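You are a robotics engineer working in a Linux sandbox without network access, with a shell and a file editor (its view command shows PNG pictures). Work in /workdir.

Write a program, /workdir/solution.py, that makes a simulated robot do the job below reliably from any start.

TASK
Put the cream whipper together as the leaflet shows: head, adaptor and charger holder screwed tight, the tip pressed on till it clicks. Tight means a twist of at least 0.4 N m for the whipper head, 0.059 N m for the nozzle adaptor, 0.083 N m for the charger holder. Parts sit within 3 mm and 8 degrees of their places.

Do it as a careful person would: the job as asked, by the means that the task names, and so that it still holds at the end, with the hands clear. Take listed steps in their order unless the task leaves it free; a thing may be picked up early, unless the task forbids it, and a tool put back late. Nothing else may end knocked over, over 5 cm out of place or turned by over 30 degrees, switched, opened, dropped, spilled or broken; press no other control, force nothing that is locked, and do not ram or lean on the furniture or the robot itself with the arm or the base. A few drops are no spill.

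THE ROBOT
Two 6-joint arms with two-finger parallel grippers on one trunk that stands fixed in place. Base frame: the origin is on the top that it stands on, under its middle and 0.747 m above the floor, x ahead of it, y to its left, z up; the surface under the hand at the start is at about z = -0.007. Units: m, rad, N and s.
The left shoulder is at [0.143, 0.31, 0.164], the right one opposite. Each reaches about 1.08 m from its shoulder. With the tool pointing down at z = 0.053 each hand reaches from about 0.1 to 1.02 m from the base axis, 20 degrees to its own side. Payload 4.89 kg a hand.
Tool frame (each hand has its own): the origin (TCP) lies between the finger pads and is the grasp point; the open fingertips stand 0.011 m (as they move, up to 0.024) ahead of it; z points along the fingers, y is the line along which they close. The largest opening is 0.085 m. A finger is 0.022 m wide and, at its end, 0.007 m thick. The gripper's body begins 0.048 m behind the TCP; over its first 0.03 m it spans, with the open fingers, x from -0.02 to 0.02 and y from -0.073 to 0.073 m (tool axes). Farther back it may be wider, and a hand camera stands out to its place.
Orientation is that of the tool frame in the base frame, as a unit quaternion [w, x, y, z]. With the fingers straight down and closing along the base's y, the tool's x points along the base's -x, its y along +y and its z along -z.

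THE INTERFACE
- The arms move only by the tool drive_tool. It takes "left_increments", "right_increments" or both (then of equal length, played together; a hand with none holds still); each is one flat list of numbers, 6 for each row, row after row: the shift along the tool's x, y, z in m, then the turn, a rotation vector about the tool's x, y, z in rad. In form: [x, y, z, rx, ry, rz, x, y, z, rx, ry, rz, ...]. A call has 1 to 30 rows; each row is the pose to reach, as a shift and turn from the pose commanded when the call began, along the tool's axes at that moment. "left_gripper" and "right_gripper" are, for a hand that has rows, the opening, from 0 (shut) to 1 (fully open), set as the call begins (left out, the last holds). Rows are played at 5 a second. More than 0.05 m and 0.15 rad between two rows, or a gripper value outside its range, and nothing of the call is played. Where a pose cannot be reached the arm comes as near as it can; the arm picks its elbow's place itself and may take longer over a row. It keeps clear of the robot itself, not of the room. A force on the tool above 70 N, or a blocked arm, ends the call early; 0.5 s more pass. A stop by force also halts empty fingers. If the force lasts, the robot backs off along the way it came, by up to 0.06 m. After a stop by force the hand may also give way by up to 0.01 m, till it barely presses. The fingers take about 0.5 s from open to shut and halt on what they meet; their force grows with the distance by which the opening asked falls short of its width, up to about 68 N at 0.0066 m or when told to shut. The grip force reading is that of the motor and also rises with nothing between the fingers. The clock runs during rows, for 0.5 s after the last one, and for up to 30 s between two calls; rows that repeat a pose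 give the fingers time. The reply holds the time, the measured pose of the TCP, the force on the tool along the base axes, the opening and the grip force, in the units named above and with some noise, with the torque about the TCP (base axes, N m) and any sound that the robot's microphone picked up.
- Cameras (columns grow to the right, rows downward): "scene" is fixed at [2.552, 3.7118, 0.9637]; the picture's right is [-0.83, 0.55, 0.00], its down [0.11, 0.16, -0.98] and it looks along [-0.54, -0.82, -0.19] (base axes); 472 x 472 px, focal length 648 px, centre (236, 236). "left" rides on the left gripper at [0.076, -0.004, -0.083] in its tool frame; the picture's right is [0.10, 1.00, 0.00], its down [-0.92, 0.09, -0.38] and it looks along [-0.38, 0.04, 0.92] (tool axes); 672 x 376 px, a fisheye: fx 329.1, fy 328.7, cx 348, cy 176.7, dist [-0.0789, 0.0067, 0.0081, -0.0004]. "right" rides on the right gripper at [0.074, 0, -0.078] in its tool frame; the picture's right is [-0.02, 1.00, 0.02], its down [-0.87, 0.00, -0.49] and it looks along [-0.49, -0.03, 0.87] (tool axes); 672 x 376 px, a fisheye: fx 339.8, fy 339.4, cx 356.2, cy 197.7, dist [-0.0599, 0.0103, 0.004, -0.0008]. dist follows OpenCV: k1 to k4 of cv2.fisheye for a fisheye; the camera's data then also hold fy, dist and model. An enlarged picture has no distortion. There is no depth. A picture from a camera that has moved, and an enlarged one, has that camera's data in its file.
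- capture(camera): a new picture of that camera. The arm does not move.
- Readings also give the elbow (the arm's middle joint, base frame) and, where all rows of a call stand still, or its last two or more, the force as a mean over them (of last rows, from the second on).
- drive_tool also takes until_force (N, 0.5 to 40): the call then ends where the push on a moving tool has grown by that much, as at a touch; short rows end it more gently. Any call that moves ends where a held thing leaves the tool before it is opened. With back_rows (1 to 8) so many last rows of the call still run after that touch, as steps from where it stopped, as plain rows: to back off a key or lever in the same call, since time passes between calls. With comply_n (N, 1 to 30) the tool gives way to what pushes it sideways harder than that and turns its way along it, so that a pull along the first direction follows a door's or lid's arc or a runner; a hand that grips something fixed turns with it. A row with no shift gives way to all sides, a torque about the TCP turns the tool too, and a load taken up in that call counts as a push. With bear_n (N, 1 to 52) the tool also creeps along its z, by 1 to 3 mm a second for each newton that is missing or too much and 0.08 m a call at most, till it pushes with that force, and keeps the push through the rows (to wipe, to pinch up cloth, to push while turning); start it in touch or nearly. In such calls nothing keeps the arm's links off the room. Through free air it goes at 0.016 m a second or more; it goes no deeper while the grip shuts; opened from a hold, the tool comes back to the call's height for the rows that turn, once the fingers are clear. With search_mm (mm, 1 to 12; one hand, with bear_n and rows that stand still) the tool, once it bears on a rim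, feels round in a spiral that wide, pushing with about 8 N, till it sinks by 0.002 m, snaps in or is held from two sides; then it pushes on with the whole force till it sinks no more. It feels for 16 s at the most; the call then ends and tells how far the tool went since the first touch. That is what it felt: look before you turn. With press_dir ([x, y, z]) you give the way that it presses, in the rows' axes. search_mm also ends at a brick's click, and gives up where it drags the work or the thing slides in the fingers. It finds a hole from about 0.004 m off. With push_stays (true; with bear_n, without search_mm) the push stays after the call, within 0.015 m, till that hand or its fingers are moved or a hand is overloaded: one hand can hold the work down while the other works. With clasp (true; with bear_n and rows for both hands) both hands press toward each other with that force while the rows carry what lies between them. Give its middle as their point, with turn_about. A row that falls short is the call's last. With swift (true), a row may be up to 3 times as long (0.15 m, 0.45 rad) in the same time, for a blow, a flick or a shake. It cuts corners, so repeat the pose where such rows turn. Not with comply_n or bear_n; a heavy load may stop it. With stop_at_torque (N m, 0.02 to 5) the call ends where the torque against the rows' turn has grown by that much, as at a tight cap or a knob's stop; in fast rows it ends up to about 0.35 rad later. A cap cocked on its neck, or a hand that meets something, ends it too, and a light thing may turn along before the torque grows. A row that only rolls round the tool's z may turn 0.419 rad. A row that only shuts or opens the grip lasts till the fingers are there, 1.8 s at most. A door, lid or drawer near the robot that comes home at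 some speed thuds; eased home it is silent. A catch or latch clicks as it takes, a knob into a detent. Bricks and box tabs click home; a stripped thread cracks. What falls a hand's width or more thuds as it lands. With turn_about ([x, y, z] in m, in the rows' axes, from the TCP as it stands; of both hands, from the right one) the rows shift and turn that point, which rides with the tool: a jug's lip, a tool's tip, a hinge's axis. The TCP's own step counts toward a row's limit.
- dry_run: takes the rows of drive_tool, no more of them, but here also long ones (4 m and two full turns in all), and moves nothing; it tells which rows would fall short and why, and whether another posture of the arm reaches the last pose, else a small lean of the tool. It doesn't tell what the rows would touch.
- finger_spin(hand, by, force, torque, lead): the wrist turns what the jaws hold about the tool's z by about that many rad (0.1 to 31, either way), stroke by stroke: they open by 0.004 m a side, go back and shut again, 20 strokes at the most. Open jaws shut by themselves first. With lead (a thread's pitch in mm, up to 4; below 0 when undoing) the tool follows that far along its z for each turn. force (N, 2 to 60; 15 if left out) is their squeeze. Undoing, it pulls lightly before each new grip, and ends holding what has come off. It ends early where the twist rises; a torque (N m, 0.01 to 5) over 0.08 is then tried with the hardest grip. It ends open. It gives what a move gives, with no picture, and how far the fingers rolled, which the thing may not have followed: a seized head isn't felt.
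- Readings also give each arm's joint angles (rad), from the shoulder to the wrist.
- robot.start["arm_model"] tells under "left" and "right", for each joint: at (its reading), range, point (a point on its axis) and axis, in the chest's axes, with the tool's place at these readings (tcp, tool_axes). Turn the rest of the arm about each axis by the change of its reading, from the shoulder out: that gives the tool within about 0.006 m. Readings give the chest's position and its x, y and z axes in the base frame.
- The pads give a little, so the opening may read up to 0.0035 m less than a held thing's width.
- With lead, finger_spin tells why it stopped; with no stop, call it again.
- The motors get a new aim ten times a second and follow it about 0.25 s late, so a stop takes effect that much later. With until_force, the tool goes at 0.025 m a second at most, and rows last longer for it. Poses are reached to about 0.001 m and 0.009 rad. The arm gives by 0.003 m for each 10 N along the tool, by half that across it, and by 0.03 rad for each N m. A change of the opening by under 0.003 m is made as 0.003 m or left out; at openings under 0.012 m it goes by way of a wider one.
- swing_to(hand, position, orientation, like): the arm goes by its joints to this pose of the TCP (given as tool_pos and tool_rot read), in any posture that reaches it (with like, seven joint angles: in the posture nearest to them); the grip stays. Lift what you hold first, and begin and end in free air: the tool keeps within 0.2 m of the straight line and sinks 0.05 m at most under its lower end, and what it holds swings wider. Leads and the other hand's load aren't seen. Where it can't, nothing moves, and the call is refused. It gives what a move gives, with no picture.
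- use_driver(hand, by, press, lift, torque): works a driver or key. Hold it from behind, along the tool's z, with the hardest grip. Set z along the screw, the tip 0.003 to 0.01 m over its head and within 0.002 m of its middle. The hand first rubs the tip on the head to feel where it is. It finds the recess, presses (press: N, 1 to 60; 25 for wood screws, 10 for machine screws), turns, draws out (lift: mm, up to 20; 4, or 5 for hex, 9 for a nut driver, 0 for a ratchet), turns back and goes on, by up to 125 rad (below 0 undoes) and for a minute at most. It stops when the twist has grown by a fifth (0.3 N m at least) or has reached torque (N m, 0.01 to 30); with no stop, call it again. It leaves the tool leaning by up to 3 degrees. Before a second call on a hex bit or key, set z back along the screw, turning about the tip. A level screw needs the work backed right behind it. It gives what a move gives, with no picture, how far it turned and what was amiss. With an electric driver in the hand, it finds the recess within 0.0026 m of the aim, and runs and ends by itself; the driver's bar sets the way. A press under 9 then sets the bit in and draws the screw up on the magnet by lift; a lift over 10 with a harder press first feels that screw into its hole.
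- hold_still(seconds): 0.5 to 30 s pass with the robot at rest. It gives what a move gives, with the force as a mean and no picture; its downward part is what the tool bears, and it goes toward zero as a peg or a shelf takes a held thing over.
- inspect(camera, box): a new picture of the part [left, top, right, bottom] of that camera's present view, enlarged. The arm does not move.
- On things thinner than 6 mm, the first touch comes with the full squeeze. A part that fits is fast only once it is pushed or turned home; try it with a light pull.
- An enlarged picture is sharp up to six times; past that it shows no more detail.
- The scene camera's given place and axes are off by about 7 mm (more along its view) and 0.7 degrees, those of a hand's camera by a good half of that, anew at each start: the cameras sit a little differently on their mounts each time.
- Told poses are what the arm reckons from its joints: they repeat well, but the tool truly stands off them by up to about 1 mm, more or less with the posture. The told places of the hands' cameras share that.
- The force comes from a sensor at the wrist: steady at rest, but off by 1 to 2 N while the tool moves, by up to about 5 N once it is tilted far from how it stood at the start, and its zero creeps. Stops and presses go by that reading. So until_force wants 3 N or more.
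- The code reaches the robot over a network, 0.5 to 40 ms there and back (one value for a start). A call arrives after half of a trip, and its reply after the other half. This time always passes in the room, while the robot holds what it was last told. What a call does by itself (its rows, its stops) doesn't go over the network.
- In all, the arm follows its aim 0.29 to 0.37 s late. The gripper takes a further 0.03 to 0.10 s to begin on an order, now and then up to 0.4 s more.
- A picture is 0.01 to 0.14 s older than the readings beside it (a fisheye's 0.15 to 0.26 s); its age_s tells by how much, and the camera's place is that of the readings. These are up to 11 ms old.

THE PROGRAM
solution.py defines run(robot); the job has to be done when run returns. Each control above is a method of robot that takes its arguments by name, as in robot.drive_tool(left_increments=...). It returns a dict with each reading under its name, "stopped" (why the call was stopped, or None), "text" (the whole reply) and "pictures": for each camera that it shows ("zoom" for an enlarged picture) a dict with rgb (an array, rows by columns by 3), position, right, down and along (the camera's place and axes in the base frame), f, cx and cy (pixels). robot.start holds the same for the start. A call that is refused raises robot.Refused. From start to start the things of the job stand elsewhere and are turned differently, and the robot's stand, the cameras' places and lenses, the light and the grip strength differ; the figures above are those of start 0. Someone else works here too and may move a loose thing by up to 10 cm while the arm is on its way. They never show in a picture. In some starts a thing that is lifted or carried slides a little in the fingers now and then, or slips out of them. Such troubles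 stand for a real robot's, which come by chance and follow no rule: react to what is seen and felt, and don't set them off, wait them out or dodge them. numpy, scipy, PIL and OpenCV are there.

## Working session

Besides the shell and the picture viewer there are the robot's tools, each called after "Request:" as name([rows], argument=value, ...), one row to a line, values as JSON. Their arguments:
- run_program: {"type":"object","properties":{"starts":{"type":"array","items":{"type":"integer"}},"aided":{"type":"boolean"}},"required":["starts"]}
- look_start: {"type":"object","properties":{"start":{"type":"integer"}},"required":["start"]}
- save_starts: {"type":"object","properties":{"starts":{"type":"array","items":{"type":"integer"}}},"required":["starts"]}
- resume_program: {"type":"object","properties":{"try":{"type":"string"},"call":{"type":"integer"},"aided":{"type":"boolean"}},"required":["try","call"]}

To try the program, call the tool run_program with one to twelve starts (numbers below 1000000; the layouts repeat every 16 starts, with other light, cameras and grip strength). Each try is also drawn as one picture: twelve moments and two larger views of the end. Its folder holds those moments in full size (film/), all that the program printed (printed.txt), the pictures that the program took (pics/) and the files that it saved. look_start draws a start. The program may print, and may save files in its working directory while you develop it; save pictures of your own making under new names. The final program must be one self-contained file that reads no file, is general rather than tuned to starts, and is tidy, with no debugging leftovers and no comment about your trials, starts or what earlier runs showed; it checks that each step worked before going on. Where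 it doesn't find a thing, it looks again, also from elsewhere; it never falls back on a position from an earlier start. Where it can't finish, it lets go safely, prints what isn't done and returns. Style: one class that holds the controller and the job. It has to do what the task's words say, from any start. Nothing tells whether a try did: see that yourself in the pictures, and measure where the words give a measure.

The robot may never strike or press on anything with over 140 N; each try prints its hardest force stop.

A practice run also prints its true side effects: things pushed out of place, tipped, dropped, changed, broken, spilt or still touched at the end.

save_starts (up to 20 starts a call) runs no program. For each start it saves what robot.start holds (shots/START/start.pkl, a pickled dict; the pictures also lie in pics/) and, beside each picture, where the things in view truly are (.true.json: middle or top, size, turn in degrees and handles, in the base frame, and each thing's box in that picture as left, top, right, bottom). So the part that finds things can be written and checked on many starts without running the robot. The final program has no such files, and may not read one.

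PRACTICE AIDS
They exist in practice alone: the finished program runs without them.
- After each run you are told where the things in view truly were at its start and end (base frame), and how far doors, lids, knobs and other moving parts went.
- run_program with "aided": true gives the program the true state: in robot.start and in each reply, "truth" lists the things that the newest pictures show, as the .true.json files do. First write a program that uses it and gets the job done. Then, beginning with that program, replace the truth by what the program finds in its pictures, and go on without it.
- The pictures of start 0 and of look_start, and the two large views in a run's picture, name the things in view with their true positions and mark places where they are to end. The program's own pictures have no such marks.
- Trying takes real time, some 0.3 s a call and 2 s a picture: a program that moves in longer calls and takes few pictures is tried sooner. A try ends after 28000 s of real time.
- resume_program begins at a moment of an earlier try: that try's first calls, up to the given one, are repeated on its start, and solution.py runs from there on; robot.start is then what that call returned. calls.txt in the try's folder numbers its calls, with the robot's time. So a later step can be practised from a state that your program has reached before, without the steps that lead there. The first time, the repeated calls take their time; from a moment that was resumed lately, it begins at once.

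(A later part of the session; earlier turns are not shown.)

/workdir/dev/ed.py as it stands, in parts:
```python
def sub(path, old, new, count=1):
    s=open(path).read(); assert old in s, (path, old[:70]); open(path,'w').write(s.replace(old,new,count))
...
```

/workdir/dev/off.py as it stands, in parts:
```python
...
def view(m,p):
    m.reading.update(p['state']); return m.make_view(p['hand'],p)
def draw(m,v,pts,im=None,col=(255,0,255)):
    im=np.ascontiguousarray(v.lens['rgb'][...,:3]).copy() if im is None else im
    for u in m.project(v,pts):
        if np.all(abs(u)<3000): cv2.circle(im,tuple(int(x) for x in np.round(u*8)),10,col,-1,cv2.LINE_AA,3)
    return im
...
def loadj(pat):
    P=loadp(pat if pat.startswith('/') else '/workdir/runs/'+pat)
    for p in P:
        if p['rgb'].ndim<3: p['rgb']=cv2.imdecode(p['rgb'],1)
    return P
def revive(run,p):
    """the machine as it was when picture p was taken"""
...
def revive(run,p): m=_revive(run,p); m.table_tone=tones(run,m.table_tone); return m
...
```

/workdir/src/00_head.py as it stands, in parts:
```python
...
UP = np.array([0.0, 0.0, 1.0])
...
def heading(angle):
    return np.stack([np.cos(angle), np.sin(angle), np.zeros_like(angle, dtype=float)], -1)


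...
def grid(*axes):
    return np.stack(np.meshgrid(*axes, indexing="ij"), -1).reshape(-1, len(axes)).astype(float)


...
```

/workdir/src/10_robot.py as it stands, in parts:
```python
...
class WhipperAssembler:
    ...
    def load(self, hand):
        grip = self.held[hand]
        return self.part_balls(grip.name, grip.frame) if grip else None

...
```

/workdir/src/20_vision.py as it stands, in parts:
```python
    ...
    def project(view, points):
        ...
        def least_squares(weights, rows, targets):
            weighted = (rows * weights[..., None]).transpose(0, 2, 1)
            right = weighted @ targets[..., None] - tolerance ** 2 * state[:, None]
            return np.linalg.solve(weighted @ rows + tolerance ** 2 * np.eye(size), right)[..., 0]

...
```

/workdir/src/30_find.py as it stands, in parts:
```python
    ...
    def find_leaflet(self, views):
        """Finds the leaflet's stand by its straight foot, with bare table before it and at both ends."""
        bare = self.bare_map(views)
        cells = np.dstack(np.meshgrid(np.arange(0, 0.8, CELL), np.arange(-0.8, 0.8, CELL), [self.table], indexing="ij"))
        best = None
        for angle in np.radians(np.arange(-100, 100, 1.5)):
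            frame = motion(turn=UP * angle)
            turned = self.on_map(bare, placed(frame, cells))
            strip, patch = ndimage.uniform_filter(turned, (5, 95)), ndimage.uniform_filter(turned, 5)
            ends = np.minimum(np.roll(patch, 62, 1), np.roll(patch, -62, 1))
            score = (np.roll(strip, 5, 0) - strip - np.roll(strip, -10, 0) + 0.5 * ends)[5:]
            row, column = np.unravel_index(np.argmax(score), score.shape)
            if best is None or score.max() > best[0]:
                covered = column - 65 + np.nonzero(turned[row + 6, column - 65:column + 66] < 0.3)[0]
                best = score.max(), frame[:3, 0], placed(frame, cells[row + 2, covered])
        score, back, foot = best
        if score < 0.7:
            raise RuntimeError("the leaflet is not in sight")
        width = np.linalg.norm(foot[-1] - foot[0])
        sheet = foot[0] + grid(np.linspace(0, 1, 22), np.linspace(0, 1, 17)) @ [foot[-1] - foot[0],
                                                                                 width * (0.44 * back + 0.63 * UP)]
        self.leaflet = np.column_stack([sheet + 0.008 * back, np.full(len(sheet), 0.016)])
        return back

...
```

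```bash
cd /workdir/dev; cat mont.py; cat > w185b.py <<'E'
exec(open('off.py').read())
P=loadj('088_start185/p*calibrate*')
m=revive('088_start185',loadj('088_start185/p0606*')[0])
ims=[]
c=np.array([.499,-.03,0]); back=heading(np.radians(44.)); side=heading(np.radians(-46.))
box=c+grid([-.097,.097],np.linspace(-.212,.212,20),[-.003,.265])@np.array([back,side,UP])
for p in P:
    if 'dist' not in p: continue
    v=view(m,p)
    u=m.project(v,c+UP*.13)
    if 50<u[0]<620 and 20<u[1]<356:
        L=m.leaflet[:,:3].reshape(22,17,3)
        im=draw(m,v,np.vstack([L[0],L[-1],L[:,0],L[:,-1]]))
        ims.append(draw(m,v,box,im,(0,255,0)))
print(len(ims))
cv2.imwrite('/tmp/a.png',np.vstack([np.hstack((ims*2)[i:i+2]) for i in (0,2)])[...,::-1])
E
python3 w185b.py; grep -l "leant" ../runs/*/log.txt | tail -20; grep -h "leant" ../runs/0[78]*/log.txt | cut -c1-220 | tail -20
```

```text
import sys,pickle,glob,cv2,numpy as np
def mont(ims,cols,out,w=None,labels=None):
    if w: ims=[cv2.resize(i,(w,int(i.shape[0]*w/i.shape[1])),interpolation=cv2.INTER_AREA) for i in ims]
    H=max(i.shape[0] for i in ims); W=max(i.shape[1] for i in ims)
    rows=(len(ims)+cols-1)//cols; M=np.zeros((rows*H,cols*W,3),np.uint8)
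    for k,i in enumerate(ims):
        i=np.ascontiguousarray(i)
        if labels: cv2.putText(i,labels[k],(3,14),0,.5,(255,255,0),1)
        M[k//cols*H:k//cols*H+i.shape[0],k%cols*W:k%cols*W+i.shape[1]]=i
    cv2.imwrite(out,M[:,:,::-1])
def load(f): return pickle.load(open(f,'rb'))['rgb'] if f.endswith('pkl') else cv2.imread(f)[:,:,::-1]
if __name__=='__main__':
    fs=sys.argv[3:]
    mont([load(f) for f in fs],int(sys.argv[1]),'/workdir/dbg/a.png',int(sys.argv[2]),[f.split('/')[-1] for f in fs])
6
../runs/067_start105/log.txt
../runs/067_start108/log.txt
../runs/088_start185/log.txt
#614    . R {'until_force': 4} ['the right wrist leant on something, up to 4 N', 'stopped in row 5 (right hand): the force on the tool changed by as much as was asked'] (234.1 43.5 205.5) F [0.1, 0.5, -4.3] M [-0.16, -0.
#615    . R {'bear_n': 26} ['the right wrist leant on something, up to 7 N', 'heard: snap'] (234.5 43.8 198.6) F [2.7, 1.9, 23.1] M [-0.07, 0.27, 0.09] w 0.0156
```

View /tmp/a.png

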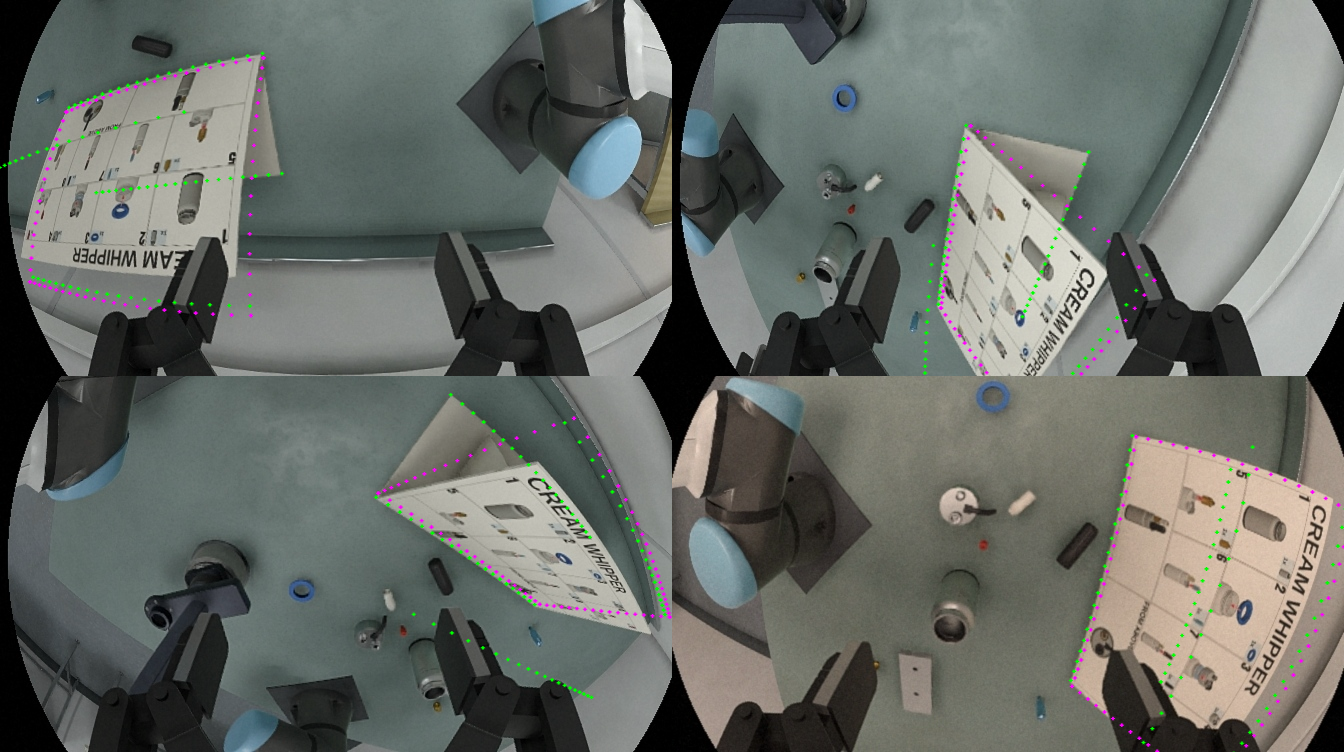

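```bash
cd /workdir/dev; cat > w185c.py <<'E'
exec(open('off.py').read())
from scipy.optimize import least_squares
P=loadj('088_start185/p*calibrate*')
m=revive('088_start185',loadj('088_start185/p0606*')[0])
c=np.array([.499,-.03,0]); back=heading(np.radians(44.)); side=heading(np.radians(-46.))
V=[]
for p in P:
    if 'dist' not in p: continue
    v=view(m,p); u=m.project(v,c+UP*.13)
    if 50<u[0]<620 and 20<u[1]<356: V.append(v)
U=[(236,275),(435,265),(540,87),(665,121)]
r=least_squares(lambda x:np.ravel([m.project(v,x)-u for v,u in zip(V,U)]),c+UP*.2)
print(r.fun,(r.x-c)@np.array([back,side,UP]).T)
import json
for s in range(33):
    for f in sorted(glob.glob(f'/workdir/shots/{s}/pics/*.true.json')):
        t=[t for t in json.load(open(f)) if t['name']=='leaflet']
        if t: print(s,t[0]['centre'],t[0]['size'],t[0]['yaw']); break
E
python3 w185c.py
```

```text
[ 1.3494  1.3372  1.2842  5.5012 -3.7991 -0.7586 -4.4748  0.7218] [ 0.0553 -0.2126  0.2649]Traceback (most recent call last):
  File "/workdir/dev/w185c.py", line 17, in <module>
    t=[t for t in json.load(open(f)) if t['name']=='leaflet']
                                        ~^^^^^^^^
TypeError: string indices must be integers, not 'str'
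```

```bash
cd /workdir; python3 - <<'E'
import json,glob
for s in range(33):
    for f in sorted(glob.glob(f'/workdir/shots/{s}/pics/*.true.json')):
        t=[t for t in json.load(open(f))['things'] if t['name']=='leaflet']
        if t: print(s,t[0]['centre'],t[0]['size'],t[0]['yaw']); break
E
```

```text
0 [0.508, -0.038, 0.13] [0.432, 0.198, 0.273] -145.0
1 [0.646, 0.035, 0.126] [0.406, 0.186, 0.257] -94.0
2 [0.616, 0.045, 0.135] [0.447, 0.205, 0.282] -85.0
3 [0.584, -0.06, 0.136] [0.434, 0.199, 0.274] -51.0
4 [0.668, 0.091, 0.128] [0.413, 0.189, 0.261] -86.0
5 [0.527, 0.043, 0.132] [0.433, 0.199, 0.274] -32.0
6 [0.637, -0.155, 0.119] [0.39, 0.179, 0.246] -65.0
7 [0.537, 0.004, 0.132] [0.424, 0.194, 0.268] -46.0
8 [0.607, 0.249, 0.122] [0.4, 0.183, 0.253] -84.0
9 [0.499, -0.03, 0.131] [0.424, 0.194, 0.268] -46.0
10 [0.55, -0.105, 0.124] [0.407, 0.186, 0.257] -62.0
11 [0.532, -0.011, 0.125] [0.399, 0.183, 0.252] -52.0
12 [0.473, 0.029, 0.117] [0.396, 0.181, 0.25] -32.0
13 [0.49, 0.02, 0.124] [0.407, 0.187, 0.257] -34.0
14 [0.494, -0.139, 0.12] [0.407, 0.187, 0.257] -49.0
15 [0.645, 0.063, 0.119] [0.401, 0.184, 0.254] -104.0
16 [0.508, -0.038, 0.13] [0.432, 0.198, 0.273] -145.0
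17 [0.646, 0.035, 0.126] [0.406, 0.186, 0.257] -94.0
18 [0.616, 0.045, 0.135] [0.447, 0.205, 0.282] -85.0
19 [0.584, -0.06, 0.136] [0.434, 0.199, 0.274] -51.0
20 [0.668, 0.091, 0.128] [0.413, 0.189, 0.261] -86.0
21 [0.527, 0.043, 0.132] [0.433, 0.199, 0.274] -32.0
22 [0.637, -0.155, 0.119] [0.39, 0.179, 0.246] -65.0
23 [0.537, 0.004, 0.132] [0.424, 0.194, 0.268] -46.0
24 [0.607, 0.249, 0.122] [0.4, 0.183, 0.253] -84.0
25 [0.499, -0.03, 0.131] [0.424, 0.194, 0.268] -46.0
26 [0.55, -0.105, 0.124] [0.407, 0.186, 0.257] -62.0
27 [0.532, -0.011, 0.125] [0.399, 0.183, 0.252] -52.0
28 [0.473, 0.029, 0.117] [0.396, 0.181, 0.25] -32.0
29 [0.49, 0.02, 0.124] [0.407, 0.187, 0.257] -34.0
30 [0.494, -0.139, 0.12] [0.407, 0.187, 0.257] -49.0
31 [0.645, 0.063, 0.119] [0.401, 0.184, 0.254] -104.0
32 [0.508, -0.038, 0.13] [0.432, 0.198, 0.273] -145.0
```

```bash
cd /workdir/dev; cat ed.py; cat fk.sh; python3 - <<'E'
exec(open('ed.py').read())
sub(F,'''        width = np.linalg.norm(foot[-1] - foot[0])
        sheet = foot[0] + grid(np.linspace(0, 1, 22), np.linspace(0, 1, 17)) @ [foot[-1] - foot[0],
                                                                                 width * (0.44 * back + 0.63 * UP)]
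''','''        across = foot[-1] - foot[0]
        slope = np.linalg.norm(across) * (0.355 * back + 0.63 * UP)
        sheet = foot[0] + grid(np.linspace(0, 1, 22), np.linspace(0, 1, 17)) @ [across, slope]
''')
E
cd ..; grep -H "WORKED" runs/08[0-8]*/log.txt | cut -c1-330
```

```text
def sub(path, old, new, count=1):
    s=open(path).read(); assert old in s, (path, old[:70]); open(path,'w').write(s.replace(old,new,count))
def redef(path, name, text):
    """replace a method (with its decorator) by text"""
    import re
    s=open(path).read(); m=re.search(r'(    @staticmethod\n)?    def '+name+r'\(.*?(?=\n    (def |@|# ---)|\n\ndef |\Z)',s,re.S); assert m,name
    open(path,'w').write(s[:m.start()]+(text.strip('\n')+'\n' if text.strip() else '')+s[m.end()+(0 if text.strip() else 1):])
H,R,V,F,A,C,J=('/workdir/src/'+n+'.py' for n in ('00_head','10_robot','20_vision','30_find','40_handle','45_act','50_job'))
#!/bin/bash
cd /workdir/dev; export OMP_NUM_THREADS=1 OPENBLAS_NUM_THREADS=1
(timeout ${T:-560} python3 fake.py 0 "$@" > /tmp/f0.txt 2>&1 & timeout ${T:-560} python3 fake.py 1 "$@" > /tmp/f1.txt 2>&1; wait)
cat /tmp/f0.txt /tmp/f1.txt | sed 's/relocate<relocate<//g; s/<add\]/]/g; s/067_start//; s/| reloc bottle -> ([^)]*) 1.0//' > /tmp/f.txt
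runs/085_start161/log.txt:#571 WORKED 19 grip 30.7 [0.0, 0.33, 0.61, 0.49, 0.88, 0.82, 0.85, 0.81, 0.76, 0.76, 0.79, 0.7, 0.0, 0.02] [0.82, 0.85, 0.81, 0.76, 0.76, 0.79, 0.7, 0.0, 0.02, -0.01, 0.04, 0.06, 0.04, 0.05]
runs/085_start163/log.txt:#524 WORKED 15 grip 83.6 [0.0, 0.41, 0.72, 0.97, 0.63, 0.83, 0.87, 0.01, 0.01, 0.04, 0.02, 0.03, 0.02, 0.02] [0.41, 0.72, 0.97, 0.63, 0.83, 0.87, 0.01, 0.01, 0.04, 0.02, 0.03, 0.02, 0.02, 0.03]
runs/085_start167/log.txt:#673 WORKED 10 grip 53.6 [0.04, 0.03, 0.04, 0.05, 0.07, 0.05, 0.05, 0.08, 0.05, 0.04] [0.04, 0.03, 0.04, 0.05, 0.07, 0.05, 0.05, 0.08, 0.05, 0.04]
runs/085_start169/log.txt:#527 WORKED 14 grip 76.4 [0.03, 0.28, 0.43, 0.58, 0.7, 0.87, 0.5, 0.9, 0.01, 0.0, 0.01, -0.01, 0.0, 0.0] [0.03, 0.28, 0.43, 0.58, 0.7, 0.87, 0.5, 0.9, 0.01, 0.0, 0.01, -0.01, 0.0, 0.0]
runs/085_start170/log.txt:#890 WORKED 15 grip 78.4 [0.01, 0.24, 0.18, 0.01, 0.49, 0.97, 0.94, 0.94, -0.02, 0.02, 0.02, 0.0, 0.01, 0.02] [0.24, 0.18, 0.01, 0.49, 0.97, 0.94, 0.94, -0.02, 0.02, 0.02, 0.0, 0.01, 0.02, 0.0]
runs/085_start172/log.txt:#697 WORKED 25 grip 82.0 [0.03, 0.46, 0.64, 0.8, 0.74, 0.74, 0.7, 0.87, 0.77, 0.75, 0.68, 0.81, 0.76, 0.7] [0.81, 0.76, 0.7, 0.77, 0.71, 0.82, 0.66, 0.82, 0.77, 0.02, 0.04, 0.03, 0.03, 0.01]
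runs/085_start173/log.txt:#568 WORKED 10 grip 52.7 [-0.01, 0.35, 0.39, 0.48, -0.01, -0.01, -0.02, 0.0, 0.01, -0.02] [-0.01, 0.35, 0.39, 0.48, -0.01, -0.01, -0.02, 0.0, 0.01, -0.02]
runs/085_start174/log.txt:#591 WORKED 30 grip 83.6 [-0.01, 0.2, 0.46, 0.55, 0.59, 0.75, 0.68, 0.63, 0.57, 0.75, 0.75, 0.68, 0.63, 0.73] [0.92, 0.72, 0.73, 0.26, 0.72, 0.83, 0.74, 0.94, 0.99, -0.04, 0.06, -0.02, -0.04, -0.02]
runs/088_start176/log.txt:#568 WORKED 14 grip 73.8 [0.01, 0.35, 0.67, 0.61, 0.54, 0.55, 0.63, 0.57, 0.7, -0.04, -0.01, 0.0, -0.01, -0.01] [0.01, 0.35, 0.67, 0.61, 0.54, 0.55, 0.63, 0.57, 0.7, -0.04, -0.01, 0.0, -0.01, -0.01]
runs/088_start177/log.txt:#478 WORKED 15 grip 49.2 [0.03, 0.49, 0.88, 0.69, 0.7, 0.96, 0.67, 0.82, 0.03, 0.02, 0.03, 0.01, 0.02, 0.03] [0.49, 0.88, 0.69, 0.7, 0.96, 0.67, 0.82, 0.03, 0.02, 0.03, 0.01, 0.02, 0.03, 0.03]
runs/088_start178/log.txt:#563 WORKED 45 grip 41.7 [0.03, 0.31, 0.59, 0.83, 0.94, 0.86, 0.85, 0.65, 0.06, 0.0, 0.24, 0.88, 1.0, 0.65] [0.56, 0.6, 0.61, 0.71, 0.71, 0.67, 0.28, 0.41, 0.34, 0.01, 0.05, 0.0, 0.0, -0.01]
runs/088_start179/log.txt:#591 WORKED 20 grip 68.9 [0.0, 0.45, 0.54, 0.61, 0.63, 0.75, 0.09, 0.02, 0.5, 0.58, 0.44, 0.63, 0.79, 0.75] [0.09, 0.02, 0.5, 0.58, 0.44, 0.63, 0.79, 0.75, 0.86, 0.0, 0.02, 0.01, 0.03, 0.01]
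runs/088_start181/log.txt:#523 WORKED 12 grip 44.0 [0.01, 0.28, 0.64, 0.59, 0.63, 0.48, -0.01, 0.01, -0.02, -0.02, 0.04, 0.0] [0.01, 0.28, 0.64, 0.59, 0.63, 0.48, -0.01, 0.01, -0.02, -0.02, 0.04, 0.0]
runs/088_start182/log.txt:#557 WORKED 42 grip 49.0 [0.0, 0.3, 0.48, 0.37, 0.4, 0.29, 0.2, 0.36, 0.49, 0.49, 0.43, 0.36, 0.04, 0.56] [0.33, 0.25, 0.23, 0.27, 0.28, 0.39, 0.59, -0.06, 0.2, -0.03, -0.02, -0.02, -0.03, -0.01]
runs/088_start183/log.txt:#1413 WORKED 501 grip 27.8 [0.03, 0.32, 0.21, 0.24, 0.3, 0.33, 0.34, 0.37, 0.26, 0.19, 0.4, 0.38, 0.31, 0.25] [0.43, 0.34, 0.3, 0.12, 0.43, 0.3, 0.31, 0.22, 0.19, 0.36, 0.17, 0.4, 0.38, 0.24]
runs/088_start183/log.txt:#1490 WORKED 10 grip 27.8 [0.01, 0.4, 0.42, 0.01, 0.02, 0.08, 0.03, 0.02, -0.02, 0.02] [0.01, 0.4, 0.42, 0.01, 0.02, 0.08, 0.03, 0.02, -0.02, 0.02]
runs/088_start185/log.txt:#553 WORKED 26 grip 74.2 [0.02, 0.2, 0.52, 0.38, 0.53, 0.51, 0.69, 0.62, 0.85, 0.64, 0.62, 0.49, 0.57, 0.29] [0.57, 0.29, 0.22, 0.33, 0.34, 0.39, 0.65, 0.3, 0.73, 0.01, 0.06, 0.0, 0.0, 0.01]
runs/088_start186/log.txt:#539 WORKED 12 grip 75.8 [-0.01, 0.4, 0.7, 0.45, 0.53, 0.54, 0.0, 0.01, 0.0, 0.0, 0.03, 0.01] [-0.01, 0.4, 0.7, 0.45, 0.53, 0.54, 0.0, 0.01, 0.0, 0.0, 0.03, 0.01]
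runs/088_start187/log.txt:#589 WORKED 35 grip 34.8 [0.0, 0.39, 0.38, 0.33, 0.27, 0.39, 0.51, 0.42, 0.36, 0.33, 0.33, 0.23, 0.23, 0.37] [0.4, 0.39, 0.3, 0.26, 0.33, 0.38, 0.47, 0.45, 0.45, -0.02, 0.02, -0.02, -0.04, -0.03]
```

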